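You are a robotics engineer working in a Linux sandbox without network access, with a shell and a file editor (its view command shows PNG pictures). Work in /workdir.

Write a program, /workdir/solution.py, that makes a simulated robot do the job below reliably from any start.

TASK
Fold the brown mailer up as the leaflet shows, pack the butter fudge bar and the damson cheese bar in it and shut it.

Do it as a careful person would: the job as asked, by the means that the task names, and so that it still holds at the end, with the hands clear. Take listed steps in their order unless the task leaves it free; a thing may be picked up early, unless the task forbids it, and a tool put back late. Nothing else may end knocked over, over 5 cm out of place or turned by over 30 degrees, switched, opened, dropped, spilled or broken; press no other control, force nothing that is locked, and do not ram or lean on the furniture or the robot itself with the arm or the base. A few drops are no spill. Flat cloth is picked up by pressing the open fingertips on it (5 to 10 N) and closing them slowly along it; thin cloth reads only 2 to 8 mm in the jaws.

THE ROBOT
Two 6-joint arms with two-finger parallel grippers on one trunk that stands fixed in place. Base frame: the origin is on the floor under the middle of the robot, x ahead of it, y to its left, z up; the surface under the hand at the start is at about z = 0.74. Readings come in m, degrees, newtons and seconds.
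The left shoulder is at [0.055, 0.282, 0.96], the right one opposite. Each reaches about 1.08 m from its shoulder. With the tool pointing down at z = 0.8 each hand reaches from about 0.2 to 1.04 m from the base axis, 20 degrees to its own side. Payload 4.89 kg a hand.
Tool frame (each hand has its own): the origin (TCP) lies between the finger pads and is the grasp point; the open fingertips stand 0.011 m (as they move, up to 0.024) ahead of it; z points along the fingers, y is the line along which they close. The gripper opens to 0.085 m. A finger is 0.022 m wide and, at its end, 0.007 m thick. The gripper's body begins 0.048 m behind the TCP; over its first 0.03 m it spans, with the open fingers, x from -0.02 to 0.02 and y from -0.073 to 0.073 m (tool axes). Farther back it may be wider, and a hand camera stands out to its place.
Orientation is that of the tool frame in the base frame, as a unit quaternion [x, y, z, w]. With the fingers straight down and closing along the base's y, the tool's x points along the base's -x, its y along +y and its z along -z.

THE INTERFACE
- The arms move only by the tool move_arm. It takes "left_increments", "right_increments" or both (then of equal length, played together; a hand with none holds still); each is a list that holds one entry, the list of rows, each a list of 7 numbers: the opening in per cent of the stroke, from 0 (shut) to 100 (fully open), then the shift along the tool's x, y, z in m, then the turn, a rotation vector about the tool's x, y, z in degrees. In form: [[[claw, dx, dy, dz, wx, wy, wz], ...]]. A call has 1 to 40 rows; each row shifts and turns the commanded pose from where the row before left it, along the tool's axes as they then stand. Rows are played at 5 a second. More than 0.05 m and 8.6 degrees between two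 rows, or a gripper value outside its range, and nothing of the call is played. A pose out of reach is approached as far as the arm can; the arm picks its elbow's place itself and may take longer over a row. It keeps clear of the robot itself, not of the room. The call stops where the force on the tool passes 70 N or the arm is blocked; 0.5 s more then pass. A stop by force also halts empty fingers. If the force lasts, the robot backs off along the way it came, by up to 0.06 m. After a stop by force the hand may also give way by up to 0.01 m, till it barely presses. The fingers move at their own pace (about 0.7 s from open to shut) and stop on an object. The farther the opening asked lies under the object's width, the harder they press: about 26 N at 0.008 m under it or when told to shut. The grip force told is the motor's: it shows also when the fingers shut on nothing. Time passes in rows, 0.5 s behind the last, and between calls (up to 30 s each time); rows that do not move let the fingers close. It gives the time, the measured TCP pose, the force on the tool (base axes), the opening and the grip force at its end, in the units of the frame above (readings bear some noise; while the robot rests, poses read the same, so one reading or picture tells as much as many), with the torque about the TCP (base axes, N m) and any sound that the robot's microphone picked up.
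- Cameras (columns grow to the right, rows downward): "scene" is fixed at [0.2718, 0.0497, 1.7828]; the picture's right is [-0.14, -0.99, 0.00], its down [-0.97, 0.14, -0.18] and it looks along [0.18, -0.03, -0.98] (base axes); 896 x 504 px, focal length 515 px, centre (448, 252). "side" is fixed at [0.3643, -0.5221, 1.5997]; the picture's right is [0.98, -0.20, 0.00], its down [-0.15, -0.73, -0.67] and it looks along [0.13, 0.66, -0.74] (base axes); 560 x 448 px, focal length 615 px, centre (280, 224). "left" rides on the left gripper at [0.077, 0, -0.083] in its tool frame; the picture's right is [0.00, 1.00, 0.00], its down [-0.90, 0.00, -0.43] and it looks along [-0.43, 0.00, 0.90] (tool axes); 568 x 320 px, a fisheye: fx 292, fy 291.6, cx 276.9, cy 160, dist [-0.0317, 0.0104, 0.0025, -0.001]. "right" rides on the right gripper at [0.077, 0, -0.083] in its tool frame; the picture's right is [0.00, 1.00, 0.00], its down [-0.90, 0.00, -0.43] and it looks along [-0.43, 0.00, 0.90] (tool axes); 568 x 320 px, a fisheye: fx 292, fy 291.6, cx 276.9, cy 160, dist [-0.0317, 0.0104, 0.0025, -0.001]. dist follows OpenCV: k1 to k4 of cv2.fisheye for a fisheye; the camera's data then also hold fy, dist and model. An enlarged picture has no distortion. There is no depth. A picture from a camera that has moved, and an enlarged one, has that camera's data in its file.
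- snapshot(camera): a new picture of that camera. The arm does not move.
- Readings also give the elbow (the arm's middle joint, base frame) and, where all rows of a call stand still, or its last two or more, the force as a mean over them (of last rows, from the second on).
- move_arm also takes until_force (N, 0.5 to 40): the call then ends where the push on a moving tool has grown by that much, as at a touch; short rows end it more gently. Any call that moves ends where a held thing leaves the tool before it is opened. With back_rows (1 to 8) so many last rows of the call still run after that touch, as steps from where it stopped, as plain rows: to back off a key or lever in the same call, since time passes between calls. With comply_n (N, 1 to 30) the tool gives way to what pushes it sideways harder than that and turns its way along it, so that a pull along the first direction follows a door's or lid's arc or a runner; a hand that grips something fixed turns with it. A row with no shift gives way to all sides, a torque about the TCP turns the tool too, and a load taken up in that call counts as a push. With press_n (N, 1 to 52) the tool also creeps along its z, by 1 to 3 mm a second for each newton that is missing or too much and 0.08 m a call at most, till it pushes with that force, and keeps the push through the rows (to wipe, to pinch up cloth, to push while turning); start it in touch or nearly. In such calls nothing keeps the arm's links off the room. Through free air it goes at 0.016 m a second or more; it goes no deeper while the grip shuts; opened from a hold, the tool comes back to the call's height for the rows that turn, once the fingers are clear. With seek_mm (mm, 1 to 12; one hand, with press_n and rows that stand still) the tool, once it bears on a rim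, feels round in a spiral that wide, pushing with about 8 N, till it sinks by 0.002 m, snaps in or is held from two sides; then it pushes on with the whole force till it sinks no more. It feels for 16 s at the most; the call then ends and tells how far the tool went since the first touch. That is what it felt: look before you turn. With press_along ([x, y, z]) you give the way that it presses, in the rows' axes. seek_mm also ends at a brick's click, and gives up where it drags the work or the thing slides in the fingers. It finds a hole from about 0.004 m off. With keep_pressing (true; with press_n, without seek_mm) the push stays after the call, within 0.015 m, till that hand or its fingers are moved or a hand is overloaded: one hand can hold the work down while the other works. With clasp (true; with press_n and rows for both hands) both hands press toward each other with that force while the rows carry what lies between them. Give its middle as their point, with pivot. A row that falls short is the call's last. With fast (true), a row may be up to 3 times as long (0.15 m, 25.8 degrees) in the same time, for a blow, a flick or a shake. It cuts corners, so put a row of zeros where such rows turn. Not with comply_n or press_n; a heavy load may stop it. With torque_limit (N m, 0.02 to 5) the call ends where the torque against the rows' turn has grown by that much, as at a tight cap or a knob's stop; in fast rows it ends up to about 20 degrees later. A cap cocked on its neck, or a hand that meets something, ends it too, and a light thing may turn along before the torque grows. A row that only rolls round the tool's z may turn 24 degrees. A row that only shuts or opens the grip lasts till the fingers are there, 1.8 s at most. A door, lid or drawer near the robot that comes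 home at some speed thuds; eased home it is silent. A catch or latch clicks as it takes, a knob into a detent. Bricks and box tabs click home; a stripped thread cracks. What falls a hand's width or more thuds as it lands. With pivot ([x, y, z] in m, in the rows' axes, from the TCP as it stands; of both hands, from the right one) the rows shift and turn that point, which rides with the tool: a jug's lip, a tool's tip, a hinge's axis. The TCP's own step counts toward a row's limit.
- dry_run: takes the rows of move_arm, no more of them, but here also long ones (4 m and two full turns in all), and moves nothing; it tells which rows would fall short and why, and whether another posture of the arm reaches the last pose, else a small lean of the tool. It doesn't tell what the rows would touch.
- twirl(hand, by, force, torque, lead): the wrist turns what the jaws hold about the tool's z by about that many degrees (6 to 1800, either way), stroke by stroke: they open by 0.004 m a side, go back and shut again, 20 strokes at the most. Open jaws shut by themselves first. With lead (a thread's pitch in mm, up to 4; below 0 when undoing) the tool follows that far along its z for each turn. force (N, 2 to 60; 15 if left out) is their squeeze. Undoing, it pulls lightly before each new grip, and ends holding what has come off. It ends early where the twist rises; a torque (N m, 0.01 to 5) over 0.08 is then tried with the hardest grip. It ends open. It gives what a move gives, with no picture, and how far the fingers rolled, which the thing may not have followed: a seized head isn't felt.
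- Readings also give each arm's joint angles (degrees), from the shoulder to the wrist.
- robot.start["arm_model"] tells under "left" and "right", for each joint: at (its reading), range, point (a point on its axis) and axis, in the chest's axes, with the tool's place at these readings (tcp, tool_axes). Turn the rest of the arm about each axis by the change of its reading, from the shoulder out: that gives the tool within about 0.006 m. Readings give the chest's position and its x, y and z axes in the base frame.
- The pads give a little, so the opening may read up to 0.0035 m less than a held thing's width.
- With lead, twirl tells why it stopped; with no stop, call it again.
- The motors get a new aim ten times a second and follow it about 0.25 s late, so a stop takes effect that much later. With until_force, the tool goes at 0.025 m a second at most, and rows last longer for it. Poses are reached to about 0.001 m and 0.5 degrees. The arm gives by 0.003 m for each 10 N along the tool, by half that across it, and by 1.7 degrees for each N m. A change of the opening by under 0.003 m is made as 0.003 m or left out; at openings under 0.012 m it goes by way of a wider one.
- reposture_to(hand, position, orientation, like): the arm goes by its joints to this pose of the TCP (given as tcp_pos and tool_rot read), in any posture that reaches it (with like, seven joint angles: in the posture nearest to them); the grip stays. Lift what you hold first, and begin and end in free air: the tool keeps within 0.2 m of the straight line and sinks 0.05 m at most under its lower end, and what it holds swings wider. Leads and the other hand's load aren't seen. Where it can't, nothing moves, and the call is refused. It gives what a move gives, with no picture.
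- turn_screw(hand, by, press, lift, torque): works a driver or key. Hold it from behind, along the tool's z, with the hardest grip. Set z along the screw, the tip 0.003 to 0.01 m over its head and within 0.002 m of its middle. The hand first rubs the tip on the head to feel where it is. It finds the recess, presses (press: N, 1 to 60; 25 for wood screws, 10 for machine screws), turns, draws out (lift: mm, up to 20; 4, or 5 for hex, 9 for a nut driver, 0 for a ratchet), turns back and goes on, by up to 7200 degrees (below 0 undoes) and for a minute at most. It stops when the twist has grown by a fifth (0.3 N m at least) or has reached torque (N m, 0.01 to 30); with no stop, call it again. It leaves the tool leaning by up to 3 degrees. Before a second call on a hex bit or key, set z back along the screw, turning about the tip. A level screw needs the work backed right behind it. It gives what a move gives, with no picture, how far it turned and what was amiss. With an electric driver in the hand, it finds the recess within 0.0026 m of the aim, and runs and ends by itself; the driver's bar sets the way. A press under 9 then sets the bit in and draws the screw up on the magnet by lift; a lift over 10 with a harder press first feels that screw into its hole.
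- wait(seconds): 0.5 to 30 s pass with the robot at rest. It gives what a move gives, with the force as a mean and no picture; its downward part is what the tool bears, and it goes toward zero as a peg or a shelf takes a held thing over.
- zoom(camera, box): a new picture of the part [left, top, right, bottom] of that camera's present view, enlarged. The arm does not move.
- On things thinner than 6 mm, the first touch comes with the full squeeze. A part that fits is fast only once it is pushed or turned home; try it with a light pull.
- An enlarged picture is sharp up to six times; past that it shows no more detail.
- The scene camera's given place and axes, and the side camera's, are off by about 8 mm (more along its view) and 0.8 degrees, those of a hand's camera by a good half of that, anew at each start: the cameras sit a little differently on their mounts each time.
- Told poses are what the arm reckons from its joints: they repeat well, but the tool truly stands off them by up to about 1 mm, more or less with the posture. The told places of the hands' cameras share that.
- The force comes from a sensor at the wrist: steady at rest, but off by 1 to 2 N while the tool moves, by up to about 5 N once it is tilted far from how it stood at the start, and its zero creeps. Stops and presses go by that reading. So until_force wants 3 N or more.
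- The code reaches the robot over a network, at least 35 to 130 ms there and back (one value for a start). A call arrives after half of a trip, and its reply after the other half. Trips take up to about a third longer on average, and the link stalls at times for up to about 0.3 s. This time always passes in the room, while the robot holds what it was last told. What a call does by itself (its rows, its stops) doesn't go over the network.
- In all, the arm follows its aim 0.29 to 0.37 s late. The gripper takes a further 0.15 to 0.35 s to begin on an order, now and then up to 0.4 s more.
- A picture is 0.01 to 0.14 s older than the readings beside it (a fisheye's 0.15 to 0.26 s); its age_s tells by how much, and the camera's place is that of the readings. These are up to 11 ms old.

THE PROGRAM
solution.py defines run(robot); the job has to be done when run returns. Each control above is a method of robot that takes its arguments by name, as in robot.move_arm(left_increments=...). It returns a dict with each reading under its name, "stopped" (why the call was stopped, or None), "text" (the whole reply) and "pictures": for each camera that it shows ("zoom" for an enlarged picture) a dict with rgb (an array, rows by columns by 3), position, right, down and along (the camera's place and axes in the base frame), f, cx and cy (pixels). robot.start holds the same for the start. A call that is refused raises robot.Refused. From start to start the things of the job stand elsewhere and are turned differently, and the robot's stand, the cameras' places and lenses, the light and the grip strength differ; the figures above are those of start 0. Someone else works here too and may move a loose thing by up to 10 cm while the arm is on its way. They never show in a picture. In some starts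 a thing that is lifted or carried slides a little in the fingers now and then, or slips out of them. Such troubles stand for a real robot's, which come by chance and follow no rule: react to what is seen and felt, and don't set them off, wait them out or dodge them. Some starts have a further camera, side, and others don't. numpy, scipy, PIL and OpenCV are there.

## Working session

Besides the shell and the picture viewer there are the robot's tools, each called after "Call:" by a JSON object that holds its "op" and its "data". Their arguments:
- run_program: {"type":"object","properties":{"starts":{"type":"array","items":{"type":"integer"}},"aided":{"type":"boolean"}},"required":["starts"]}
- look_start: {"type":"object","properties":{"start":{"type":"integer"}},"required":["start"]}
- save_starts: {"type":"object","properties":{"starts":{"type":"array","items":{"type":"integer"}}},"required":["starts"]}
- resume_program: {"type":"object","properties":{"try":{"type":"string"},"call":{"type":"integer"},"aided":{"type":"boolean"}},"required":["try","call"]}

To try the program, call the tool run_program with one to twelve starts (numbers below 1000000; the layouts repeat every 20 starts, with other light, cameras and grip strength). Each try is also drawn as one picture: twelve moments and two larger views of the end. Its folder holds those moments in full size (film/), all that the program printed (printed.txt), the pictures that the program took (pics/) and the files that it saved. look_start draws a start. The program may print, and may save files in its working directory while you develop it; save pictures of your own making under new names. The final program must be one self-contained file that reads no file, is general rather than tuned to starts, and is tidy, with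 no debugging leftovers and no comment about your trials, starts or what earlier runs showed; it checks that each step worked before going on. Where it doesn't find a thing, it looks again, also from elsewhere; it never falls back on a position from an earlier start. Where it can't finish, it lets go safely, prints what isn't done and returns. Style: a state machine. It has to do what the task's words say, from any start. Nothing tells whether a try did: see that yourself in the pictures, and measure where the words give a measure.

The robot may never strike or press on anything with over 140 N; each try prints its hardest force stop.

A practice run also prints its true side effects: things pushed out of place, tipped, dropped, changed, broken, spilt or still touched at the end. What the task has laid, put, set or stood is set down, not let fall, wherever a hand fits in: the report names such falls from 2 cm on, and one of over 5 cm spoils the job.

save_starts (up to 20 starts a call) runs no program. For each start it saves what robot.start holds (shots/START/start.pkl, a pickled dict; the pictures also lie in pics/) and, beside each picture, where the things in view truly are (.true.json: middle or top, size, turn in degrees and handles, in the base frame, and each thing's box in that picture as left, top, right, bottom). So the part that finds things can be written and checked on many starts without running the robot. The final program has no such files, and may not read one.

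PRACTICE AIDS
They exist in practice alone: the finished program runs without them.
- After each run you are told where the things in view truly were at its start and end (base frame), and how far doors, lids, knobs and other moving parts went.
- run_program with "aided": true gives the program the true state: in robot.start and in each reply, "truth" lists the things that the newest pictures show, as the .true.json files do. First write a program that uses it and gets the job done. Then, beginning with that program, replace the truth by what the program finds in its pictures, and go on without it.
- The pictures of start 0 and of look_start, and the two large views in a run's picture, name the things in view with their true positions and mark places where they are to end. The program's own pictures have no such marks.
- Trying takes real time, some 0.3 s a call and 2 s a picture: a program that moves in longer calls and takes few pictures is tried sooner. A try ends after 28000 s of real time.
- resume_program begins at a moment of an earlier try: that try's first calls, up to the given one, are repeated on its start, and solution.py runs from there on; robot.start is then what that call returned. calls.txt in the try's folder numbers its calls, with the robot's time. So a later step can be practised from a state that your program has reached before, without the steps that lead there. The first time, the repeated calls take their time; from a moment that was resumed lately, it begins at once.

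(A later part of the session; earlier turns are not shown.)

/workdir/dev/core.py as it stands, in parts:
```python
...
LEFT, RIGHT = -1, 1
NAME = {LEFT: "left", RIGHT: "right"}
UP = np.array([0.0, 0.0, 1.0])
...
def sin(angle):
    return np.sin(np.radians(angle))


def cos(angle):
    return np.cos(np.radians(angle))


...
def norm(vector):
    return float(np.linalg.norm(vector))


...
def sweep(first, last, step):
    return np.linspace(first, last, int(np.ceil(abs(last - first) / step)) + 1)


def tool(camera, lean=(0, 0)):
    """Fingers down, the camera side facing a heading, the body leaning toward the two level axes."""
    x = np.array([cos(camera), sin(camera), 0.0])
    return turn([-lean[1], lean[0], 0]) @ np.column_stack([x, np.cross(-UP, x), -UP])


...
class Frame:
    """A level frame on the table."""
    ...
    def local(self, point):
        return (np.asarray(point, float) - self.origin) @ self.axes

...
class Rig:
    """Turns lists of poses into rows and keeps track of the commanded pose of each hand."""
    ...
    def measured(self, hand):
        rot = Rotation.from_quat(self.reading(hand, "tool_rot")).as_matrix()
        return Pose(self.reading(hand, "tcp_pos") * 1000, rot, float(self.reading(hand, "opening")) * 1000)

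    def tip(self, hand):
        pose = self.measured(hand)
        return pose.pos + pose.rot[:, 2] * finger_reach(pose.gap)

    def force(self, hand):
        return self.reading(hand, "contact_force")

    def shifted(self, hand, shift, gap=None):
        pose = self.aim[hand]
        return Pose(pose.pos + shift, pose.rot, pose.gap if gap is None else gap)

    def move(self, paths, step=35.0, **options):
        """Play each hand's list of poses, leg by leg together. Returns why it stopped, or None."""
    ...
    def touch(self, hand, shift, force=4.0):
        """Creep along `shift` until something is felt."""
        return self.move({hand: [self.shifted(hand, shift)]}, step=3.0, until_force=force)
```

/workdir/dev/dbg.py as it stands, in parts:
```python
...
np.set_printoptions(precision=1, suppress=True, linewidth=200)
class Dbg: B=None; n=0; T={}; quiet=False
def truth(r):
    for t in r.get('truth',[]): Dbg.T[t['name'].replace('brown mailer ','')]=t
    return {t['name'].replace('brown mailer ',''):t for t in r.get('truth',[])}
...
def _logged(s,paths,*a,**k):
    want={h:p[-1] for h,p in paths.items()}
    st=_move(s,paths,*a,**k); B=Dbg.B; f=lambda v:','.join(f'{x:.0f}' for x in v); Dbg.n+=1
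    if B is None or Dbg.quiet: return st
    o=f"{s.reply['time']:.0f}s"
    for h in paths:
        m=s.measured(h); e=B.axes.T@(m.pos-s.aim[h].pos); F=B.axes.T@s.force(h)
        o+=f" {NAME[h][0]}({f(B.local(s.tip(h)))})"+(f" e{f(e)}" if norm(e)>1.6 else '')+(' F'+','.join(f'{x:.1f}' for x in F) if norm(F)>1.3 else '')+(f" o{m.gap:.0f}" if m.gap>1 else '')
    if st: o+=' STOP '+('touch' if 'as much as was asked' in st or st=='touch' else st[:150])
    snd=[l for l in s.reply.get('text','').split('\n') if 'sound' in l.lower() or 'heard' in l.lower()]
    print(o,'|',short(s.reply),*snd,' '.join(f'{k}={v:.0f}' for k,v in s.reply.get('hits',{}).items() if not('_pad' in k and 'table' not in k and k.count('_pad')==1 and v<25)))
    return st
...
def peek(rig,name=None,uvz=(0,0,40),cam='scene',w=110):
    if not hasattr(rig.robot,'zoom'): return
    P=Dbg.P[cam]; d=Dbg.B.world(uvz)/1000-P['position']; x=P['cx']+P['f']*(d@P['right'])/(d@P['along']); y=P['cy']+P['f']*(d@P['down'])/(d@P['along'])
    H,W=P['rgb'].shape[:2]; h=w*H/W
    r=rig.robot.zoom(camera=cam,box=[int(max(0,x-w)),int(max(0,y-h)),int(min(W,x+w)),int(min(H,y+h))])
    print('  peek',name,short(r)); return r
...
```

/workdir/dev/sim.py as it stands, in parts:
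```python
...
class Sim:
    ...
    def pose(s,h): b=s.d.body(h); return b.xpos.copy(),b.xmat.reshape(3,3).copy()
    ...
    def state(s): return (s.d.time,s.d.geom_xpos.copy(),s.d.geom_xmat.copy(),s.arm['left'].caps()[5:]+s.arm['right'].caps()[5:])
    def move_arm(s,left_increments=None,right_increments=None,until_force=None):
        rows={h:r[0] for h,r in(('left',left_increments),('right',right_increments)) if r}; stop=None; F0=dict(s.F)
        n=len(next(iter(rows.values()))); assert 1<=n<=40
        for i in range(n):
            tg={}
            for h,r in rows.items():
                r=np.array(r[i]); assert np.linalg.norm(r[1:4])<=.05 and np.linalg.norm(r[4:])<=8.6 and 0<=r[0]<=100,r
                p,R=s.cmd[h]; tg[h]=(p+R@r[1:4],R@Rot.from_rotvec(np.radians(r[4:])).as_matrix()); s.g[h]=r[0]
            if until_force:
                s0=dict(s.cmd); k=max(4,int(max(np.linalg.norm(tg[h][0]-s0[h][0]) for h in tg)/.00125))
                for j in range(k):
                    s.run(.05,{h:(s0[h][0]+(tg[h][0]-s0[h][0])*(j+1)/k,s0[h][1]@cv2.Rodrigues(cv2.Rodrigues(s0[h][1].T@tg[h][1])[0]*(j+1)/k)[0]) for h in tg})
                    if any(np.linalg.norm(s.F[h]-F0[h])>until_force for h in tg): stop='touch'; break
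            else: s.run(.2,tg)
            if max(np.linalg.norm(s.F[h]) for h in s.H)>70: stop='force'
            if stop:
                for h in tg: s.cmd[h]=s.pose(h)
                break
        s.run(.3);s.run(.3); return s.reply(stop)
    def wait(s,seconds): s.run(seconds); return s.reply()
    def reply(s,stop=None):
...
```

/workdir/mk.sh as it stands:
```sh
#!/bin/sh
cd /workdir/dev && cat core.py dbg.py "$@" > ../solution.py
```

```bash
cd /workdir && for s in $(seq 0 19); do ls shots/$s/pics | grep -q side.png && echo -n "$s "; done; echo; python3 - <<'EOF'
import json,numpy as np
for s in (11,15,3):
    T=json.load(open(f'/workdir/shots/{s}/pics/000_scene.true.json'))['things']
    for t in T:
        if 'inner' in t['name'] or t['name'] in('brown mailer','brown mailer tuck flap'): print(s,t['name'],t['centre'],t.get('yaw'),t.get('handles'))
EOF
python3 - <<'EOF'
s=open('/workdir/dev/dbg.py').read()
s=s.replace("    for h in paths:\n        m=s.measured(h)","    for h in NAME:\n        if h not in paths: o+=f' [{NAME[h][0]}F{s.force(h)[2]:.0f}]' if norm(s.force(h))>3 else ''; continue\n        m=s.measured(h)")
s=s.replace("    if st: o+=","    if k.get('press_n') or Dbg.verbose or (st and not k.get('until_force')): print('   TEXT',' / '.join(l for l in s.reply['text'].split('\\n') if not l.startswith(('left_','right_','time','chest')))[:700])\n    if st: o+=").replace("quiet=False","quiet=False; verbose=False")
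open('/workdir/dev/dbg.py','w').write(s)
s=open('/workdir/dev/sim.py').read()
s=s.replace("until_force=None):\n        rows=","until_force=None,press_n=None,press_along=None,keep_pressing=False):\n        rows=")
s=s.replace("        s.run(.3);s.run(.3); return s.reply(stop)","""        if press_n:
            for h in rows:
                for _ in range(12):
                    p,R=s.cmd[h]; a=R@np.array(press_along if press_along is not None else (0,0,1.)); s.run(.1,{h:(p+a*np.clip((press_n+s.F[h]@a)/2500*.4,-.003,.003),R)})
        s.run(.3);s.run(.3); return s.reply(stop)""")
open('/workdir/dev/sim.py','w').write(s)
EOF
cat > dev/e2.py <<'EOF'

FRONT, BACK = -1, 1
def press(rig, hand, box, spot, rot, gap, force=36):
    rig.move({hand:[box.pose((*spot,16),rot,gap)]})
    rig.touch(hand,-UP*20,5)
    rig.move({hand:[rig.aim[hand]]*8},press_n=force,press_along=(-rig.aim[hand].rot[2]).tolist(),keep_pressing=True)
def let_go(rig,hand,up=40):
    rig.aim[hand]=rig.measured(hand)._replace(gap=rig.aim[hand].gap)
    rig.move({hand:[rig.shifted(hand,UP*up)]})
def lift(rig,hand,B,end,hinge,reach,u,top,push=12):
    D=tool(-90); V=B.axes[:,1]*end
    rig.move({hand:[B.pose((u,end*(hinge+reach+18),20),D),B.pose((u,end*(hinge+reach+18),-0.4),D)]})
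    rig.move({hand:[rig.shifted(hand,-V*11)]+[rig.shifted(hand,-V*11)]*2},step=4)
    for _ in range(3):
        miss=push-rig.force(hand)@V
        if abs(miss)<2: break
        rig.move({hand:[rig.shifted(hand,-V*miss/2)]*3})
    e=end*B.local(rig.tip(hand))[1]-11; s=e-(end*B.local(rig.aim[hand].pos)[1]-11); h=e-reach
    def at(a,s=s): r=reach-s; return B.pose((u,end*(h+r*cos(a)+1.5*sin(a)+11),1.1+r*sin(a)-1.5*cos(a)),D)
    for a0,a1 in((0,17),(17,top)): rig.move({hand:[at(a) for a in sweep(a0,a1,4)[1:]]})
    rig.move({hand:[at(top,0),at(top,-8),at(top/2,-16)]})
def run(robot):
    rig=Rig(robot); Dbg.P=robot.start['pictures']; B=Dbg.B=Frame(483,-24,-85)
    D=tool(-90); H=tool(180,(-20,0))
    rig.move({LEFT:[B.pose((-25,-3,110),H,85)],RIGHT:[B.pose((60,-160,110),D)]})
    Dbg.verbose=True
    press(rig,LEFT,B,(-25,-3),H,85)
    Dbg.verbose=False
    u=18
    lift(rig,RIGHT,B,FRONT,59,67,u,62)
    rig.move({RIGHT:[B.pose((160,-150,130),D),B.pose((160,250,130),D),B.pose((u,325,60),D)]})
    let_go(rig,LEFT)
    rig.move({LEFT:[B.pose((-25,180,40),H,85)]})
    press(rig,LEFT,B,(-25,180),H,85)
    peek(rig,'a',(0,150,0),w=130)
    lift(rig,RIGHT,B,BACK,241,62,u,52)
    let_go(rig,LEFT)
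    rig.move({LEFT:[B.pose((-25,-3,50),H,85)]})
    press(rig,LEFT,B,(-25,-3),H,85)
    e=240
    def under(a,deep,lean):
        r=e-deep
        return B.pose((u,59+r*cos(a),1.5+r*sin(a)),tool(-90,(0,lean)),0,(11,0,0))
    rig.move({RIGHT:[under(5,-12,15),under(1.5,-8,15),under(1.5,4,15)]})
    for a0,a1 in((1.5,15),(15,30),(30,50),(50,68)):
        rig.move({RIGHT:[under(a,np.interp(a,[1.5,30,60],[4,9,22]),15) for a in sweep(a0,a1,4)[1:]]})
    rig.move({RIGHT:[under(a,15,15) for a in sweep(68,25,6)]})
    let_go(rig,LEFT)
    H=tool(180,(-25,0))
    rig.move({LEFT:[B.pose((-195,0,50),H,85)]})
    press(rig,LEFT,B,(-195,0),H,85)
    peek(rig,'b',(0,50,0),w=130)
    def fo(a):
        r=np.interp(a,[20,60,90],[60,45,50]); return B.pose((u,-57-r*cos(a)-1.5*sin(a),1.5+r*sin(a)-1.5*cos(a)),D,0,(-11,0,0))
    rig.move({RIGHT:[B.pose((200,250,200),D),B.pose((200,-150,150),D),B.pose((u,-150,80),D),B.pose((u,-140,8),D)]})
    rig.move({RIGHT:[B.pose((u,-57-65*cos(a)-11,max(8,65*sin(a)-18)),D) for a in sweep(25,90,8)]})
    for a0,a1 in((90,115),(115,125),(125,132),(132,140),(140,150),(150,160),(160,170)):
        rig.move({RIGHT:[fo(a) for a in sweep(a0,a1,6)[1:]]+[fo(a1)]*2})
        if norm(rig.force(RIGHT))>30: break
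    peek(rig,'e',(0,0,40),w=130)
    rig.move({RIGHT:[fo(a) for a in sweep(a1,50,8)[1:]]})
    peek(rig,'f',(0,0,40),w=130)
EOF
python3 -c "
import sys; sys.path.insert(0,'dev'); import loc; loc.go('e2.py',(.483,-.024),-85,mut=.25)" | grep -v TEXT | cut -c1-150; ./mk.sh e2.py
```

```text
0 1 2 3 4 5 6 7 8 9 10 11 12 13 14 15 16 17 18 19 
11 brown mailer [0.483, -0.024, 0.741] -85.0 None
11 brown mailer left inner wall [0.465, 0.175, 0.741] None [[0.462, 0.2, 0.741]]
11 brown mailer right inner wall [0.502, -0.224, 0.741] None [[0.504, -0.249, 0.741]]
15 brown mailer [0.436, 0.053, 0.741] -105.0 None
15 brown mailer tuck flap [0.698, -0.015, 0.741] None [[0.72, -0.02, 0.741]]
15 brown mailer right inner wall [0.386, -0.14, 0.741] None [[0.38, -0.165, 0.741]]
15 brown mailer left inner wall [0.487, 0.247, 0.741] None [[0.493, 0.272, 0.741]]
3 brown mailer [0.488, 0.071, 0.741] -86.0 None
3 brown mailer right inner wall [0.5, -0.129, 0.741] None [[0.502, -0.154, 0.741]]
3 brown mailer left inner wall [0.475, 0.271, 0.741] None [[0.474, 0.296, 0.741]]
3s l(-25,-3,110) o85 r(60,-160,110) |  @0,-0,1 y0 
5s l(-25,-3,16) o85 |  @0,-0,1 y0 
6s l(-25,-3,7) o85 STOP touch |  @-0,0,1 y0 
10s l(-25,-3,6) F0.4,-0.0,36.1 o85 |  @-0,0,1 y0 
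11s [lF36] r(18,-144,0) |  @-0,0,1 y0 
13s [lF36] r(18,-137,0) e0,-4,0 F0.1,-9.3,1.1 |  @-0,0,1 y0 right_pada|table=1 right_padb|table=1
14s [lF36] r(18,-136,0) e0,-5,0 F0.4,-11.6,1.2 |  @-0,0,1 y0 right_pada|table=0 right_padb|table=0
15s [lF36] r(18,-134,17) e0,-4,-1 F0.7,-11.2,-1.4 | FW15 @-0,1,1 y0 
18s [lF36] r(18,-103,58) e0,-3,2 F0.2,-7.1,5.5 | FW60 @-0,1,1 y0 
20s [lF36] r(18,-141,43) | FW27 @-0,1,1 y0 
25s [lF36] r(18,325,60) | FW27 @-0,1,1 y0 
26s l(-25,-3,32) e-0,-0,-15 o85 | FW27 @-0,1,1 y0 
28s l(-25,179,26) e-0,-1,-14 o85 | FW27 @-0,1,1 y0 
29s l(-25,180,7) e-0,-0,-9 F0.1,-0.0,12.3 o85 | FW27 @-0,1,1 y0 
29s l(-25,180,7) o85 STOP touch | FW27 @-0,1,1 y0 
33s l(-25,180,6) F0.3,0.0,36.1 o85 | FW27 @-0,1,2 y0 
34s [lF36] r(18,321,-0) | FW27 @-0,1,2 y0 right_pada|table=0 right_padb|table=0
36s [lF36] r(18,315,0) e0,5,0 F0.4,11.5,1.2 | FW27 @-0,1,2 y0 right_pada|table=1 right_padb|table=1
37s [lF36] r(18,313,16) e0,4,-0 F0.9,11.1,-1.1 | FW27 TF15 @-1,0,2 y0 
40s [lF36] r(18,293,48) e0,4,2 F1.0,9.2,5.7 | FW27 TF49 @-1,-0,2 y-0 
41s [lF36] r(18,323,34) | FW27 TF20 @-1,-0,2 y-0 
42s l(-25,180,32) e-0,1,-15 o85 | FW27 TF20 @-1,-0,1 y-0 
44s l(-25,-2,36) e-0,1,-15 o85 | FW27 TF20 @-1,-0,1 y-0 
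44s l(-25,-2,7) e0,1,-9 F0.1,0.0,12.3 o85 | FW27 TF20 @-1,-0,1 y-0 
45s l(-25,-2,7) o85 STOP touch | FW27 TF20 @-1,-0,1 y-0 
49s l(-25,-2,6) F0.3,-0.0,36.1 o85 | FW27 TF20 @-1,-0,1 y-0 
50s [lF36] r(18,307,5) F0.0,2.4,0.8 | FW27 TF20 @-1,-0,1 y-0 
51s [lF36] r(18,296,59) | BW6 FW27 L6 TF26 @-1,-0,1 y-0 
53s [lF36] r(18,270,114) | BW14 FW27 L12 TF32 @-1,-0,1 y-0 
54s [lF36] r(18,214,169) F0.9,2.6,1.3 | BW31 FW27 L14 TF40 @-1,-0,1 y-0 
56s [lF36] r(18,152,201) F0.9,1.8,1.5 | BW43 FW27 L24 TF36 @-1,-0,1 y-0 
58s [lF36] r(18,274,94) | BW19 FW27 L7 TF23 @-1,-0,1 y-0 
59s l(-25,-2,32) e-0,0,-15 o85 | BW19 FW27 L6 TF21 @-2,-2,1 y-0 
61s l(-195,0,34) e-0,0,-16 o85 | BW19 FW27 L6 TF21 @-2,-2,1 y-0 
62s l(-195,0,7) e-0,0,-9 F0.1,0.0,17.0 o85 | BW19 FW27 L6 TF21 @-2,-2,2 y-0 
63s l(-195,0,8) F-0.2,-0.0,1.3 o85 STOP touch | BW19 FW27 L6 TF21 @-2,-2,1 y-0 
66s l(-195,0,7) F0.2,-0.0,36.2 o85 | BW19 FW27 L6 TF21 @-2,-2,2 y-0 
72s [lF36] r(18,-140,8) | BW16 FW27 L5 TF20 @-2,-2,2 y-0 
75s [lF36] r(18,-69,47) F0.9,-3.2,0.0 | BW16 FW90 L5 TF20 @-2,2,2 y1 
77s [lF36] r(18,-50,47) e0,-2,-0 F1.2,-4.4,-0.2 | BW16 FW107 L5 TF20 @-2,7,3 y2 t1 
78s [lF36] r(19,-42,44) e1,-2,1 F1.7,-3.9,1.7 | BW16 FW115 L5 TF20 @-2,9,2 y3 
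80s [lF36] r(18,-37,41) e0,-1,1 F0.7,-3.0,3.6 | BW16 FW122 L5 TF20 @-2,10,1 y3 
81s [lF36] r(18,-31,37) e0,-1,2 F0.1,-2.0,4.6 | BW16 FW130 L5 TF20 @-2,10,1 y3 
82s [lF36] r(18,-26,31) e-0,-1,3 F-0.2,-2.7,7.7 | BW16 FW140 LFE-3 L5 RFE-3 TF20 @-2,10,1 y3 
84s [lF36] r(18,-24,26) e-0,-2,6 F-0.2,-5.2,15.6 | BW16 FW147 LFE-10 L5 RFE-10 TF20 @-2,10,1 y3 
85s [lF36] r(18,-22,22) e-0,-3,10 F-0.2,-6.5,25.1 | BW16 FW153 LFE-19 L5 RFE-19 TF20 @-2,10,1 y3 
89s [lF36] r(18,-100,38) | BW16 FW83 L5 TF20 @-2,11,2 y3 
```

```bash
cd /workdir && python3 - <<'EOF'
s=open('dev/e2.py').read()
s=s.replace("    rig.move({hand:[rig.shifted(hand,UP*up)]})\n","    rig.move({hand:[rig.shifted(hand,UP*up)]})\n    rig.aim[hand]=rig.measured(hand)._replace(gap=rig.aim[hand].gap)\n")
s=s.replace("    lift(rig,RIGHT,B,FRONT,59,67,u,62)\n","    lift(rig,RIGHT,B,FRONT,59,67,u,62)\n")
open('dev/e2.py','w').write(s)
EOF
./mk.sh e2.py
```

```text
(no output)
```

Call:
{"op": "run_program", "data": {"starts": [11], "aided": true}}

```text
start 11: the program ran to its end; ended at 90 s after 50 calls; force stops 0; side effects: sweet box left inner is still touched; picture: runs/011_start11/film.png
truly, at the start (base frame, m): brown mailer middle [0.483, -0.024, 0.741], turned -85.0 degrees; butter fudge bar middle [0.408, 0.266, 0.75], turned -41.0 degrees; brown mailer inside top [0.487, -0.024, 0.743], turned -85.0 degrees; damson cheese bar middle [0.669, -0.449, 0.75], turned 62.0 degrees; brown mailer left back ear middle [0.563, 0.1, 0.741], turned to 0.0 degrees (shut 90.0, open 0.0); brown mailer left wall top middle [0.468, 0.139, 0.741], turned to 0.0 degrees (shut 90.0, open 0.0); brown mailer left inner wall middle [0.465, 0.175, 0.741], turned to 0.0 degrees (shut 90.0, open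 0.0); brown mailer left outer wall middle [0.472, 0.102, 0.741], turned to -0.0 degrees (shut 90.0, open 0.0); brown mailer left lid wing middle [0.656, 0.099, 0.741], turned to 0.0 degrees (shut 90.0, open 0.0); brown mailer left front ear middle [0.382, 0.083, 0.741], turned to -0.0 degrees (shut 90.0, open 0.0); brown mailer back wall middle [0.575, -0.016, 0.741], turned to -0.0 degrees (shut 90.0, open 0.0); brown mailer right inner wall middle [0.502, -0.224, 0.741], turned to 0.0 degrees (shut 90.0, open 0.0); brown mailer lid middle [0.666, -0.008, 0.741], turned to -0.0 degrees (shut 90.0, open 0.0); brown mailer right wall top middle [0.498, -0.188, 0.741], turned to 0.0 degrees (shut 90.0, open 0.0); brown mailer right back ear middle [0.585, -0.132, 0.741], turned to 0.0 degrees (shut 90.0, open 0.0); brown mailer front wall middle [0.391, -0.033, 0.741], turned to 0.0 degrees (shut 90.0, open 0.0)
truly, at the end (base frame, m): brown mailer middle [0.484, -0.024, 0.742], turned -85.0 degrees; butter fudge bar middle [0.408, 0.266, 0.75], turned -41.0 degrees; brown mailer inside top [0.488, -0.024, 0.743], turned -85.0 degrees; damson cheese bar middle [0.669, -0.449, 0.75], turned 62.0 degrees; brown mailer left inner wall middle [0.465, 0.175, 0.741], turned to 0.2 degrees (shut 90.0, open 0.0); brown mailer left wall top middle [0.469, 0.139, 0.741], turned to -0.2 degrees (shut 90.0, open 0.0); brown mailer front wall middle [0.392, -0.033, 0.742], turned to 0.0 degrees (shut 90.0, open 0.0); brown mailer left outer wall middle [0.472, 0.102, 0.742], turned to -0.0 degrees (shut 90.0, open 0.0); brown mailer right front ear middle [0.403, -0.149, 0.742], turned to 0.0 degrees (shut 90.0, open 0.0); brown mailer left back ear middle [0.564, 0.1, 0.742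], turned to 0.1 degrees (shut 90.0, open 0.0); brown mailer left front ear middle [0.382, 0.083, 0.742], turned to 0.0 degrees (shut 90.0, open 0.0); brown mailer right outer wall middle [0.495, -0.151, 0.742], turned to -0.0 degrees (shut 90.0, open 0.0); brown mailer right wall top middle [0.499, -0.188, 0.742], turned to -0.0 degrees (shut 90.0, open 0.0); brown mailer back wall middle [0.576, -0.016, 0.742], turned to -0.0 degrees (shut 90.0, open 0.0); brown mailer left lid wing middle [0.657, 0.099, 0.742], turned to 0.2 degrees (shut 90.0, open 0.0); brown mailer right inner wall middle [0.502, -0.224, 0.742], turned to -0.0 degrees (shut 90.0, open 0.0)
truly, parts that move: brown mailer left back ear turns from 90 (shut) to 0 (open) degrees: 0 at the start, 0 to 0.1 on the way, 0.1 at the end; brown mailer left wall top turns from 90 (shut) to 0 (open) degrees: 0 at the start, -0.2 to 0 on the way, -0.2 at the end; brown mailer left inner wall turns from 90 (shut) to 0 (open) degrees: 0 at the start, 0 to 0.2 on the way, 0.2 at the end; brown mailer left outer wall turns from 90 (shut) to 0 (open) degrees: -0 at the start, -0 to -0 on the way, -0 at the end; brown mailer left lid wing turns from 90 (shut) to 0 (open) degrees: 0 at the start, 0 to 0.2 on the way, 0.2 at the end; brown mailer left front ear turns from 90 (shut) to 0 (open) degrees: -0 at the start, -0 to -0 on the way, 0 at the end; brown mailer back wall turns from 90 (shut) to 0 (open) degrees: -0 at the start, -0 to -0 on the way, -0 at the end; brown mailer right inner wall turns from 90 (shut) to 0 (open) degrees: 0 at the start, 0 to 0 on the way, -0 at the end
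 of: [110.0, -230.0] / stopped in row 6 (left hand): the force on the tool changed by as much as was asked; the commanded pose now lies on the row's line, as far along as the tool got
6s l(-25,-3,7) o85 STOP touch |  @0,0,1 y0 
   TEXT left joints allow a turn about the tool's z of: [110.0, -230.0]
8s l(-24,-3,6) F-3.0,-7.0,37.1 o86 |  @0,0,1 y0 
11s [lF37] r(18,-144,1) F-0.2,-1.3,2.3 |  @0,0,1 y0 
12s [lF37] r(18,-137,1) e-0,-4,1 F-1.0,-10.3,4.3 |  @0,0,1 y0 
14s [lF36] r(18,-131,19) |  @0,0,1 y0 
17s [lF37] r(18,-101,57) |  @1,-0,1 y0 
19s [lF37] r(18,-142,43) |  @1,-0,1 y0 
24s [lF37] r(17,324,61) e-1,-1,1 |  @1,-0,1 y0 
25s l(-24,-3,32) e-0,-0,-14 o85 |  @0,0,1 y0 
27s l(-25,180,39) o85 |  @0,0,1 y0 
28s l(-25,180,16) o85 |  @0,0,1 y0 
30s l(-25,180,7) o85 STOP touch |  @0,0,2 y0 
   TEXT left joints allow a turn about the tool's z of: [100.0, -240.0]
32s l(-25,180,6) F-2.2,-8.0,35.0 o86 |  @0,0,2 y0 
  peek a  @0,0,2 y0
33s [lF35] r(17,320,2) e-1,-2,3 |  @0,0,2 y0 
35s [lF35] r(16,313,3) e-1,2,4 F-2.0,10.6,-0.2 |  @0,0,2 y0 
37s [lF34] r(16,307,19) e-2,-1,2 |  @0,0,2 y0 
39s [lF35] r(17,287,49) e-1,-1,2 |  @0,0,2 y0 
40s [lF35] r(17,320,36) e-1,-1,2 |  @0,0,2 y0 
41s l(-25,179,30) e-0,-1,-16 o85 |  @0,0,2 y0 
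43s l(-26,-2,50) o85 |  @0,0,2 y0 
44s l(-25,-2,16) o85 |  @0,0,2 y0 
46s l(-25,-2,7) o85 STOP touch |  @0,0,2 y0 
   TEXT left joints allow a turn about the tool's z of: [110.0, -230.0]
48s l(-25,-2,6) F-2.4,-6.8,34.7 o86 |  @0,0,1 y0 
50s [lF34] r(16,305,6) e-2,-0,1 |  @0,1,1 y0 
51s [lF34] r(17,294,60) e-1,-1,1 |  @1,1,1 y0 
53s [lF34] r(18,269,116) e-0,-1,2 |  @1,1,1 y0 
54s [lF36] r(17,211,171) e-1,-1,2 |  @1,1,1 y0 
56s [lF36] r(17,150,202) e-1,-1,1 |  @1,1,1 y0 
58s [lF36] r(17,273,95) e-1,-1,1 |  @1,1,1 y0 
60s l(-25,-3,31) e-0,-1,-15 o85 |  @0,1,1 y0 
61s l(-196,0,51) o85 |  @0,1,1 y0 
62s l(-195,0,16) o85 |  @0,1,1 y0 
64s l(-195,0,8) F1.0,0.5,0.9 o85 STOP touch |  @0,1,2 y0 
   TEXT left joints allow a turn about the tool's z of: [90.0, -250.0]
66s l(-195,0,7) F2.0,-5.5,35.4 o86 |  @0,1,2 y0 
  peek b  @0,1,2 y0
72s [lF36] r(18,-141,6) e-0,-1,-2 |  @0,1,2 y0 
75s [lF35] r(18,-68,46) |  @0,1,2 y0 
77s [lF35] r(17,-49,47) |  @0,1,2 y0 
79s [lF35] r(17,-41,43) |  @0,1,2 y0 
80s [lF35] r(18,-36,39) |  @0,1,2 y0 
82s [lF35] r(18,-31,35) |  @0,1,2 y0 
83s [lF35] r(18,-26,27) |  @0,1,2 y0 
85s [lF35] r(18,-22,19) |  @0,1,2 y0 
86s [lF35] r(18,-19,11) |  @0,1,2 y0 
  peek e  @0,1,2 y0
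90s [lF35] r(18,-101,37) |  @0,1,2 y0 
  peek f  @0,1,2 y0
```

```bash
cd /workdir && cat > dev/e3.py <<'EOF'

def press(rig, hand, box, spot, rot, gap, force=36):
    rig.move({hand:[box.pose((*spot,16),rot,gap)]})
    rig.touch(hand,-UP*20,5)
    rig.move({hand:[rig.aim[hand]]*8},press_n=force,press_along=(-rig.aim[hand].rot[2]).tolist(),keep_pressing=True)
def run(robot):
    rig=Rig(robot); Dbg.P=robot.start['pictures']; B=Dbg.B=Frame(483,-24,-85); Dbg.quiet=True
    D=tool(-90); H=tool(180,(-20,0)); V=B.axes[:,1]
    rig.move({LEFT:[B.pose((-35,-3,110),H,85)],RIGHT:[B.pose((60,-160,110),D)]})
    press(rig,LEFT,B,(-35,-3),H,85,45)
    peek(rig,'a',(0,-100,0),w=50)
    u=30
    def trial(name,rot,gap,off,P,low):
        rig.move({RIGHT:[B.pose((u,-134,25),rot,gap,off)]*3+[B.pose((u,-134,5+low),rot,gap,off)]})
        rig.touch(RIGHT,-UP*12,3)
        pt=lambda:B.local(rig.tip(RIGHT)+rig.measured(RIGHT).rot@np.array(off))
        z0=pt()[2]
        rig.move({RIGHT:[rig.shifted(RIGHT,V*8)]+[rig.shifted(RIGHT,V*8)]*2},step=4)
        for _ in range(4):
            miss=P+rig.force(RIGHT)@V
            if abs(miss)<1.2: break
            rig.move({RIGHT:[rig.shifted(RIGHT,V*miss/2.2)]*3})
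        F=B.axes.T@rig.force(RIGHT); p0=pt(); a0=rig.aim[RIGHT]
        o=f'{name} z0 {z0:.1f} v{p0[1]:.1f} z{p0[2]:.1f} F{-F[1]:.0f}/{F[2]:.1f}:'
        for z in (2,5,9,13,16):
            rig.move({RIGHT:[a0._replace(pos=a0.pos+UP*z+V*z*z/134)]*3})
            F=B.axes.T@rig.force(RIGHT); a=truth(rig.reply)['front wall']['now']; 
            o+=f' [{pt()[2]-p0[2]-67*sin(a):.1f} {-F[1]:.0f}/{-F[2]:.1f}]'
            if z>3 and a<1: break
        print(o)
        rig.move({RIGHT:[rig.shifted(RIGHT,-V*18+UP*5)]})
    trial('x10',D,0,(-11,0,0),10,0)
    trial('x18',D,0,(-11,0,0),18,0)
    trial('xin8',tool(-90,(0,8)),0,(-11,0,0),12,0)
    trial('xout2',tool(-90,(0,-2)),0,(-11,0,0),12,1)
    trial('back',tool(0),0,(0,-6.6,0),12,0)
    trial('backin8',tool(0,(0,8)),0,(0,-6.6,0),12,0)
    trial('pad',tool(0,(0,-7)),50,(0,25,0),12,1)
    trial('pad7',tool(0,(0,-7)),50,(0,25,0),7,1)
    trial('corner',tool(-45,(0,0)),0,(-11,-6.6,0),12,0)
EOF
python3 -c "
import sys; sys.path.insert(0,'dev'); import loc; loc.go('e3.py',(.483,-.024),-85,mut=.25)" | cut -c1-150; ./mk.sh e3.py
```

```text
x10 z0 0.2 v-125.7 z0.0 F10/0.4: [-0.3 9/0.4] [-0.2 9/0.7] [-0.0 9/1.1] [0.3 9/1.4] [0.7 9/1.6]
x18 z0 0.0 v-121.2 z0.0 F16/0.3: [-0.5 15/0.4] [-0.4 15/0.4] [-0.4 14/0.5] [-0.3 14/0.7] [-0.2 13/0.8]
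xin8 z0 0.0 v-120.1 z0.1 F12/0.4: [-0.0 11/-0.1] [0.3 11/0.1] [0.8 10/0.4] [1.3 10/1.0] [2.0 10/1.1]
xout2 z0 0.8 v-118.6 z0.6 F11/-0.0: [-0.1 11/0.3] [0.1 10/0.5] [0.5 10/0.7] [1.1 10/0.9] [1.8 10/1.1]
back z0 0.0 v-117.4 z0.0 F11/0.2: [-0.3 11/0.4] [-0.2 10/0.6] [0.1 10/0.9] [0.8 10/1.1] [1.5 10/1.2]
backin8 z0 -0.0 v-116.7 z0.1 F11/0.4: [0.1 11/-0.1] [0.4 10/0.1] [0.9 10/0.5] [1.4 10/1.0] [2.1 9/1.1]
pad z0 0.8 v-115.2 z1.0 F11/-0.1: [-0.5 11/0.3] [-0.2 10/0.5] [0.3 10/0.7] [0.8 10/1.0] [1.5 10/1.1]
pad7 z0 0.8 v-114.8 z0.8 F3/-0.0: [-0.3 3/0.5] [-0.0 3/0.9] [0.4 3/1.5] [1.4 4/2.0] [15.5 -0/-0.0]
corner z0 0.0 v-113.5 z-0.0 F11/0.3: [-0.3 10/0.5] [-0.1 10/0.7] [0.3 10/0.9] [0.9 10/1.1] [1.6 10/1.2]
```

Call:
{"op": "run_program", "data": {"starts": [11], "aided": true}}

```text
start 11: the program ran to its end; ended at 152 s after 111 calls; force stops 0; side effects: sweet box is still touched; picture: runs/012_start11/film.png
truly, at the start (base frame, m): brown mailer middle [0.483, -0.024, 0.741], turned -85.0 degrees; butter fudge bar middle [0.408, 0.266, 0.75], turned -41.0 degrees; brown mailer inside top [0.487, -0.024, 0.743], turned -85.0 degrees; damson cheese bar middle [0.669, -0.449, 0.75], turned 62.0 degrees; brown mailer left back ear middle [0.563, 0.1, 0.741], turned to 0.0 degrees (shut 90.0, open 0.0); brown mailer left wall top middle [0.468, 0.139, 0.741], turned to 0.0 degrees (shut 90.0, open 0.0); brown mailer left inner wall middle [0.465, 0.175, 0.741], turned to 0.0 degrees (shut 90.0, open 0.0); brown mailer left outer wall middle [0.472, 0.102, 0.741], turned to -0.0 degrees (shut 90.0, open 0.0); brown mailer left lid wing middle [0.656, 0.099, 0.741], turned to 0.0 degrees (shut 90.0, open 0.0); brown mailer left front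 ear middle [0.382, 0.083, 0.741], turned to -0.0 degrees (shut 90.0, open 0.0); brown mailer back wall middle [0.575, -0.016, 0.741], turned to -0.0 degrees (shut 90.0, open 0.0); brown mailer right inner wall middle [0.502, -0.224, 0.741], turned to 0.0 degrees (shut 90.0, open 0.0); brown mailer lid middle [0.666, -0.008, 0.741], turned to -0.0 degrees (shut 90.0, open 0.0); brown mailer right wall top middle [0.498, -0.188, 0.741], turned to 0.0 degrees (shut 90.0, open 0.0); brown mailer right back ear middle [0.585, -0.132, 0.741], turned to 0.0 degrees (shut 90.0, open 0.0); brown mailer front wall middle [0.391, -0.033, 0.741], turned to 0.0 degrees (shut 90.0, open 0.0)
truly, at the end (base frame, m): brown mailer middle [0.488, -0.024, 0.741], turned -84.0 degrees; butter fudge bar middle [0.408, 0.266, 0.75], turned -41.0 degrees; brown mailer inside top [0.492, -0.024, 0.743], turned -84.0 degrees; damson cheese bar middle [0.669, -0.449, 0.75], turned 62.0 degrees; brown mailer front wall middle [0.397, -0.034, 0.742], turned to 0.1 degrees (shut 90.0, open 0.0); brown mailer left outer wall middle [0.474, 0.102, 0.742], turned to 0.0 degrees (shut 90.0, open 0.0); brown mailer back wall middle [0.58, -0.014, 0.741], turned to 0.0 degrees (shut 90.0, open 0.0); brown mailer right front ear middle [0.411, -0.15, 0.742], turned to 0.0 degrees (shut 90.0, open 0.0); brown mailer left front ear middle [0.385, 0.081, 0.742], turned to 0.0 degrees (shut 90.0, open 0.0); brown mailer left back ear middle [0.566, 0.102, 0.742], turned to 0.0 degrees (shut 90.0, open 0.0); brown mailer left wall top middle [0.47, 0.139, 0.742], turned to -0.0 degrees (shut 90.0, open 0.0); brown mailer left inner wall middle [0.466, 0.175, 0.742], turned to -0.0 degrees (shut 90.0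, open 0.0); brown mailer right outer wall middle [0.502, -0.15, 0.742], turned to 0.0 degrees (shut 90.0, open 0.0); brown mailer right back ear middle [0.592, -0.13, 0.742], turned to 0.0 degrees (shut 90.0, open 0.0); brown mailer lid middle [0.671, -0.004, 0.742], turned to -0.0 degrees (shut 90.0, open 0.0); brown mailer left lid wing middle [0.659, 0.103, 0.742], turned to 0.0 degrees (shut 90.0, open 0.0)
truly, parts that move: brown mailer left back ear turns from 90 (shut) to 0 (open) degrees: 0 at the start, 0 to 0 on the way, 0 at the end; brown mailer left wall top turns from 90 (shut) to 0 (open) degrees: 0 at the start, 0 to 0 on the way, -0 at the end; brown mailer left inner wall turns from 90 (shut) to 0 (open) degrees: 0 at the start, 0 to 0 on the way, -0 at the end; brown mailer left outer wall turns from 90 (shut) to 0 (open) degrees: -0 at the start, -0 to 0.1 on the way, 0 at the end; brown mailer left lid wing turns from 90 (shut) to 0 (open) degrees: 0 at the start, 0 to 0 on the way, 0 at the end; brown mailer left front ear turns from 90 (shut) to 0 (open) degrees: -0 at the start, -0 to -0 on the way, 0 at the end; brown mailer back wall turns from 90 (shut) to 0 (open) degrees: -0 at the start, -0 to -0 on the way, 0 at the end; brown mailer right inner wall turns from 90 (shut) to 0 (open) degrees: 0 at the start, 0 to 0 on the way, 0 at the end
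  peek a  @0,0,1 y0
x10 z0 0.7 v-125.5 z0.7 F11/4.8: [-0.1 10/0.4] [-0.3 10/1.0] [-0.0 10/1.6] [-0.1 9/2.2] [-0.2 10/2.2]
x18 z0 0.8 v-122.9 z0.7 F18/2.9: [-0.1 17/-0.2] [-0.0 17/1.3] [0.0 15/1.1] [-0.0 15/1.2] [0.1 14/1.3]
xin8 z0 1.0 v-122.2 z0.6 F13/6.8: [-0.1 12/-1.1] [-0.0 12/0.1] [0.2 13/0.8] [-0.2 11/1.3] [-0.0 11/1.3]
xout2 z0 1.3 v-121.8 z1.4 F13/2.4: [-0.0 13/0.4] [-0.2 12/1.1] [-0.3 12/1.8] [-0.2 12/1.7] [-0.4 11/1.9]
back z0 0.9 v-119.5 z0.8 F12/0.6: [0.1 12/1.2] [-0.2 11/0.4] [-0.1 11/1.2] [-0.2 9/1.6] [-0.3 12/1.7]
backin8 z0 0.4 v-119.9 z0.3 F11/1.4: [-0.2 11/0.8] [-0.1 10/1.4] [-0.1 9/1.5] [-0.1 9/2.1] [0.0 9/1.6]
pad z0 1.4 v-119.6 z1.6 F14/1.4: [-0.1 12/0.9] [-0.3 12/1.6] [-0.1 12/1.7] [-0.3 12/1.5] [-0.3 12/2.1]
pad7 z0 1.4 v-119.8 z1.7 F8/0.0: [-0.0 7/1.3] [-0.0 7/1.8] [-0.1 7/2.5] [-0.0 7/2.9] [0.1 7/3.1]
corner z0 0.8 v-117.9 z0.8 F12/0.7: [-0.0 11/1.4] [-0.2 11/1.0] [-0.2 11/1.3] [-0.2 11/1.8] [-0.3 12/2.3]
```

```bash
cd /workdir && python3 - <<'EOF'
s=open('dev/e3.py').read()
s=s[:s.index("    trial('x10'")]
s=s.replace("def trial(name,rot,gap,off,P,low):","def trial(name,rot,gap,off,P,low,fast=0):")
s=s.replace("        for z in (2,5,9,13,16):\n","        if fast:\n            rig.move({RIGHT:[a0._replace(pos=a0.pos+UP*z+V*z*z/134) for z in sweep(0,13,fast)[1:]]})\n        for z in ((2,4,6,8,10,12,14,16) if not fast else (13,)):\n")
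s=s.replace("o+=f' [{pt()[2]-p0[2]-67*sin(a):.1f} {-F[1]:.0f}/{-F[2]:.1f}]'","R=-F[1]*cos(a)+F[2]*sin(a); T=-F[1]*sin(a)-F[2]*cos(a); o+=f' [{a:.0f}d {pt()[2]-p0[2]-67*sin(a):.1f} {T:.1f}/{R:.1f}]'")
s=s.replace("        z0=pt()[2]\n        rig.move({RIGHT:[rig.shifted(RIGHT,V*8)]+[rig.shifted(RIGHT,V*8)]*2},step=4)","        z0=pt()[2]\n        rig.move({RIGHT:[rig.shifted(RIGHT,V*8+UP*.4)]*3},step=4)").replace('abs(miss)<1.2','abs(miss)<.8').replace('range(4)','range(6)')
s+='''    trial('x5',D,0,(-11,0,0),5,0)
    trial('pad4',tool(0,(0,-6)),60,(0,30,0),4,1)
    trial('back5',tool(0),0,(0,-6.6,0),5,0)
    trial('x10fast',D,0,(-11,0,0),10,0,4.5)
    trial('pad7fast',tool(0,(0,-6)),60,(0,30,0),7,1,4.5)
'''
open('dev/e3.py','w').write(s)
EOF
./mk.sh e3.py
```

```text
(no output)
```

Call:
{"op": "resume_program", "data": {"try": "012_start11", "call": 1, "aided": true}}

```text
start 11: the program crashed; ended at 9 s after 4 calls; force stops 0; side effects: sweet box is still touched; picture: runs/013_start11/film.png
truly, at the start (base frame, m): brown mailer middle [0.483, -0.024, 0.741], turned -85.0 degrees; butter fudge bar middle [0.408, 0.266, 0.75], turned -41.0 degrees; brown mailer inside top [0.487, -0.024, 0.743], turned -85.0 degrees; damson cheese bar middle [0.669, -0.449, 0.75], turned 62.0 degrees; brown mailer left back ear middle [0.563, 0.1, 0.741], turned to 0.0 degrees (shut 90.0, open 0.0); brown mailer left wall top middle [0.468, 0.139, 0.741], turned to 0.0 degrees (shut 90.0, open 0.0); brown mailer left inner wall middle [0.465, 0.175, 0.741], turned to 0.0 degrees (shut 90.0, open 0.0); brown mailer left outer wall middle [0.472, 0.102, 0.741], turned to -0.0 degrees (shut 90.0, open 0.0); brown mailer left lid wing middle [0.656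, 0.099, 0.741], turned to 0.0 degrees (shut 90.0, open 0.0); brown mailer left front ear middle [0.382, 0.083, 0.741], turned to -0.0 degrees (shut 90.0, open 0.0); brown mailer back wall middle [0.575, -0.016, 0.741], turned to -0.0 degrees (shut 90.0, open 0.0); brown mailer right inner wall middle [0.502, -0.224, 0.741], turned to 0.0 degrees (shut 90.0, open 0.0); brown mailer lid middle [0.666, -0.008, 0.741], turned to -0.0 degrees (shut 90.0, open 0.0); brown mailer right wall top middle [0.498, -0.188, 0.741], turned to 0.0 degrees (shut 90.0, open 0.0); brown mailer right back ear middle [0.585, -0.132, 0.741], turned to 0.0 degrees (shut 90.0, open 0.0); brown mailer front wall middle [0.391, -0.033, 0.741], turned to 0.0 degrees (shut 90.0, open 0.0)
truly, at the end (base frame, m): brown mailer middle [0.483, -0.024, 0.741], turned -85.0 degrees; butter fudge bar middle [0.408, 0.266, 0.75], turned -41.0 degrees; brown mailer inside top [0.487, -0.024, 0.743], turned -85.0 degrees; damson cheese bar middle [0.669, -0.449, 0.75], turned 62.0 degrees; brown mailer left outer wall middle [0.472, 0.102, 0.741], turned to 0.0 degrees (shut 90.0, open 0.0); brown mailer front wall middle [0.391, -0.033, 0.742], turned to 0.0 degrees (shut 90.0, open 0.0); brown mailer back wall middle [0.576, -0.016, 0.741], turned to 0.0 degrees (shut 90.0, open 0.0); brown mailer left front ear middle [0.382, 0.083, 0.742], turned to 0.0 degrees (shut 90.0, open 0.0); brown mailer left back ear middle [0.563, 0.1, 0.741], turned to 0.0 degrees (shut 90.0, open 0.0); brown mailer left wall top middle [0.468, 0.139, 0.742], turned to -0.0 degrees (shut 90.0, open 0.0); brown mailer right front ear middle [0.403, -0.149, 0.742], turned to 0.0 degrees (shut 90.0, open 0.0); brown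 mailer left inner wall middle [0.465, 0.175, 0.742], turned to -0.0 degrees (shut 90.0, open 0.0); brown mailer right outer wall middle [0.495, -0.151, 0.741], turned to 0.0 degrees (shut 90.0, open 0.0); brown mailer right back ear middle [0.585, -0.132, 0.742], turned to 0.0 degrees (shut 90.0, open 0.0); brown mailer lid middle [0.666, -0.008, 0.742], turned to -0.0 degrees (shut 90.0, open 0.0); brown mailer left lid wing middle [0.657, 0.099, 0.741], turned to 0.0 degrees (shut 90.0, open 0.0)
truly, parts that move: brown mailer left back ear turns from 90 (shut) to 0 (open) degrees: 0 at the start, 0 to 0 on the way, 0 at the end; brown mailer left wall top turns from 90 (shut) to 0 (open) degrees: 0 at the start, 0 to 0 on the way, -0 at the end; brown mailer left inner wall turns from 90 (shut) to 0 (open) degrees: 0 at the start, 0 to 0 on the way, -0 at the end; brown mailer left outer wall turns from 90 (shut) to 0 (open) degrees: -0 at the start, -0 to -0 on the way, 0 at the end; brown mailer left lid wing turns from 90 (shut) to 0 (open) degrees: 0 at the start, 0 to 0 on the way, 0 at the end; brown mailer left front ear turns from 90 (shut) to 0 (open) degrees: -0 at the start, -0 to -0 on the way, 0 at the end; brown mailer back wall turns from 90 (shut) to 0 (open) degrees: -0 at the start, -0 to -0 on the way, 0 at the end; brown mailer right inner wall turns from 90 (shut) to 0 (open) degrees: 0 at the start, 0 to 0 on the way, 0 at the end
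Traceback (most recent call last):
  File "solution.py", line 188, in run
    peek(rig,'a',(0,-100,0),w=50)
    ~~~~^^^^^^^^^^^^^^^^^^^^^^^^^
  File "solution.py", line 168, in peek
    P=Dbg.P[cam]; d=Dbg.B.world(uvz)/1000-P['position']; x=P['cx']+P['f']*(d@P['right'])/(d@P['along']); y=P['cy']+P['f']*(d@P['down'])/(d@P['along'])
      ~~~~~^^^^^
KeyError: 'scene'
```

```bash
cd /workdir && python3 - <<'EOF'
s=open('dev/dbg.py').read()
s=s.replace("    P=Dbg.P[cam];","    if cam not in Dbg.P: Dbg.P.update(rig.robot.snapshot(camera=cam)['pictures'])\n    P=Dbg.P[cam];").replace("verbose=False","verbose=False; P={}")
open('dev/dbg.py','w').write(s)
EOF
./mk.sh e3.py
```

```text
(no output)
```

Call:
{"op": "run_program", "data": {"starts": [11], "aided": true}}

```text
start 11: the program ran to its end; ended at 81 s after 54 calls; force stops 0; side effects: sweet box is still touched; picture: runs/014_start11/film.png
truly, at the start (base frame, m): brown mailer middle [0.483, -0.024, 0.741], turned -85.0 degrees; butter fudge bar middle [0.408, 0.266, 0.75], turned -41.0 degrees; brown mailer inside top [0.487, -0.024, 0.743], turned -85.0 degrees; damson cheese bar middle [0.669, -0.449, 0.75], turned 62.0 degrees; brown mailer left back ear middle [0.563, 0.1, 0.741], turned to 0.0 degrees (shut 90.0, open 0.0); brown mailer left wall top middle [0.468, 0.139, 0.741], turned to 0.0 degrees (shut 90.0, open 0.0); brown mailer left inner wall middle [0.465, 0.175, 0.741], turned to 0.0 degrees (shut 90.0, open 0.0); brown mailer left outer wall middle [0.472, 0.102, 0.741], turned to -0.0 degrees (shut 90.0, open 0.0); brown mailer left lid wing middle [0.656, 0.099, 0.741], turned to 0.0 degrees (shut 90.0, open 0.0); brown mailer left front ear middle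 [0.382, 0.083, 0.741], turned to -0.0 degrees (shut 90.0, open 0.0); brown mailer back wall middle [0.575, -0.016, 0.741], turned to -0.0 degrees (shut 90.0, open 0.0); brown mailer right inner wall middle [0.502, -0.224, 0.741], turned to 0.0 degrees (shut 90.0, open 0.0); brown mailer lid middle [0.666, -0.008, 0.741], turned to -0.0 degrees (shut 90.0, open 0.0); brown mailer right wall top middle [0.498, -0.188, 0.741], turned to 0.0 degrees (shut 90.0, open 0.0); brown mailer right back ear middle [0.585, -0.132, 0.741], turned to 0.0 degrees (shut 90.0, open 0.0); brown mailer front wall middle [0.391, -0.033, 0.741], turned to 0.0 degrees (shut 90.0, open 0.0)
truly, at the end (base frame, m): brown mailer middle [0.484, -0.025, 0.741], turned -85.0 degrees; butter fudge bar middle [0.408, 0.266, 0.75], turned -41.0 degrees; brown mailer inside top [0.488, -0.024, 0.743], turned -85.0 degrees; damson cheese bar middle [0.669, -0.449, 0.75], turned 62.0 degrees; brown mailer front wall middle [0.392, -0.033, 0.742], turned to 0.0 degrees (shut 90.0, open 0.0); brown mailer left outer wall middle [0.472, 0.102, 0.741], turned to 0.0 degrees (shut 90.0, open 0.0); brown mailer right front ear middle [0.404, -0.149, 0.742], turned to 0.0 degrees (shut 90.0, open 0.0); brown mailer back wall middle [0.576, -0.016, 0.741], turned to 0.0 degrees (shut 90.0, open 0.0); brown mailer left front ear middle [0.383, 0.083, 0.742], turned to 0.0 degrees (shut 90.0, open 0.0); brown mailer left back ear middle [0.564, 0.1, 0.741], turned to 0.0 degrees (shut 90.0, open 0.0); brown mailer left wall top middle [0.469, 0.139, 0.742], turned to -0.0 degrees (shut 90.0, open 0.0); brown mailer right outer wall middle [0.496, -0.151, 0.741], turned to 0.0 degrees (shut 90.0, open 0.0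); brown mailer left inner wall middle [0.466, 0.175, 0.742], turned to -0.0 degrees (shut 90.0, open 0.0); brown mailer right wall top middle [0.499, -0.188, 0.742], turned to -0.0 degrees (shut 90.0, open 0.0); brown mailer right back ear middle [0.586, -0.132, 0.742], turned to -0.0 degrees (shut 90.0, open 0.0); brown mailer lid middle [0.667, -0.008, 0.742], turned to -0.0 degrees (shut 90.0, open 0.0)
truly, parts that move: brown mailer left back ear turns from 90 (shut) to 0 (open) degrees: 0 at the start, 0 to 0 on the way, 0 at the end; brown mailer left wall top turns from 90 (shut) to 0 (open) degrees: 0 at the start, 0 to 0 on the way, -0 at the end; brown mailer left inner wall turns from 90 (shut) to 0 (open) degrees: 0 at the start, 0 to 0 on the way, -0 at the end; brown mailer left outer wall turns from 90 (shut) to 0 (open) degrees: -0 at the start, -0 to -0 on the way, 0 at the end; brown mailer left lid wing turns from 90 (shut) to 0 (open) degrees: 0 at the start, 0 to 0 on the way, 0 at the end; brown mailer left front ear turns from 90 (shut) to 0 (open) degrees: -0 at the start, -0 to -0 on the way, 0 at the end; brown mailer back wall turns from 90 (shut) to 0 (open) degrees: -0 at the start, -0 to -0 on the way, 0 at the end; brown mailer right inner wall turns from 90 (shut) to 0 (open) degrees: 0 at the start, 0 to 0 on the way, 0 at the end
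  peek a  @0,0,1 y0
x5 z0 0.7 v-125.4 z0.8 F5/-0.1: [1d 0.1 0.9/4.5] [3d -0.1 1.5/4.1] [4d 0.5 2.3/4.4] [1d 7.5 0.6/0.2]
pad4 z0 1.3 v-125.0 z2.0 F4/-1.0: [3d -1.4 1.7/3.2] [4d -1.1 2.1/2.7] [5d -1.3 2.8/3.7] [7d -1.0 2.9/2.9] [8d -1.3 2.9/3.3] [0d 11.5 1.0/0.0]
back5 z0 0.7 v-120.4 z3.3 F4/7.2: [0d 0.3 -1.6/1.1] [0d 1.8 0.7/0.3]
x10fast z0 0.7 v-125.0 z0.8 F10/0.2: [10d -0.0 3.8/7.5]
pad7fast z0 1.3 v-123.7 z1.9 F7/0.0: [10d -0.1 3.7/5.1]
```

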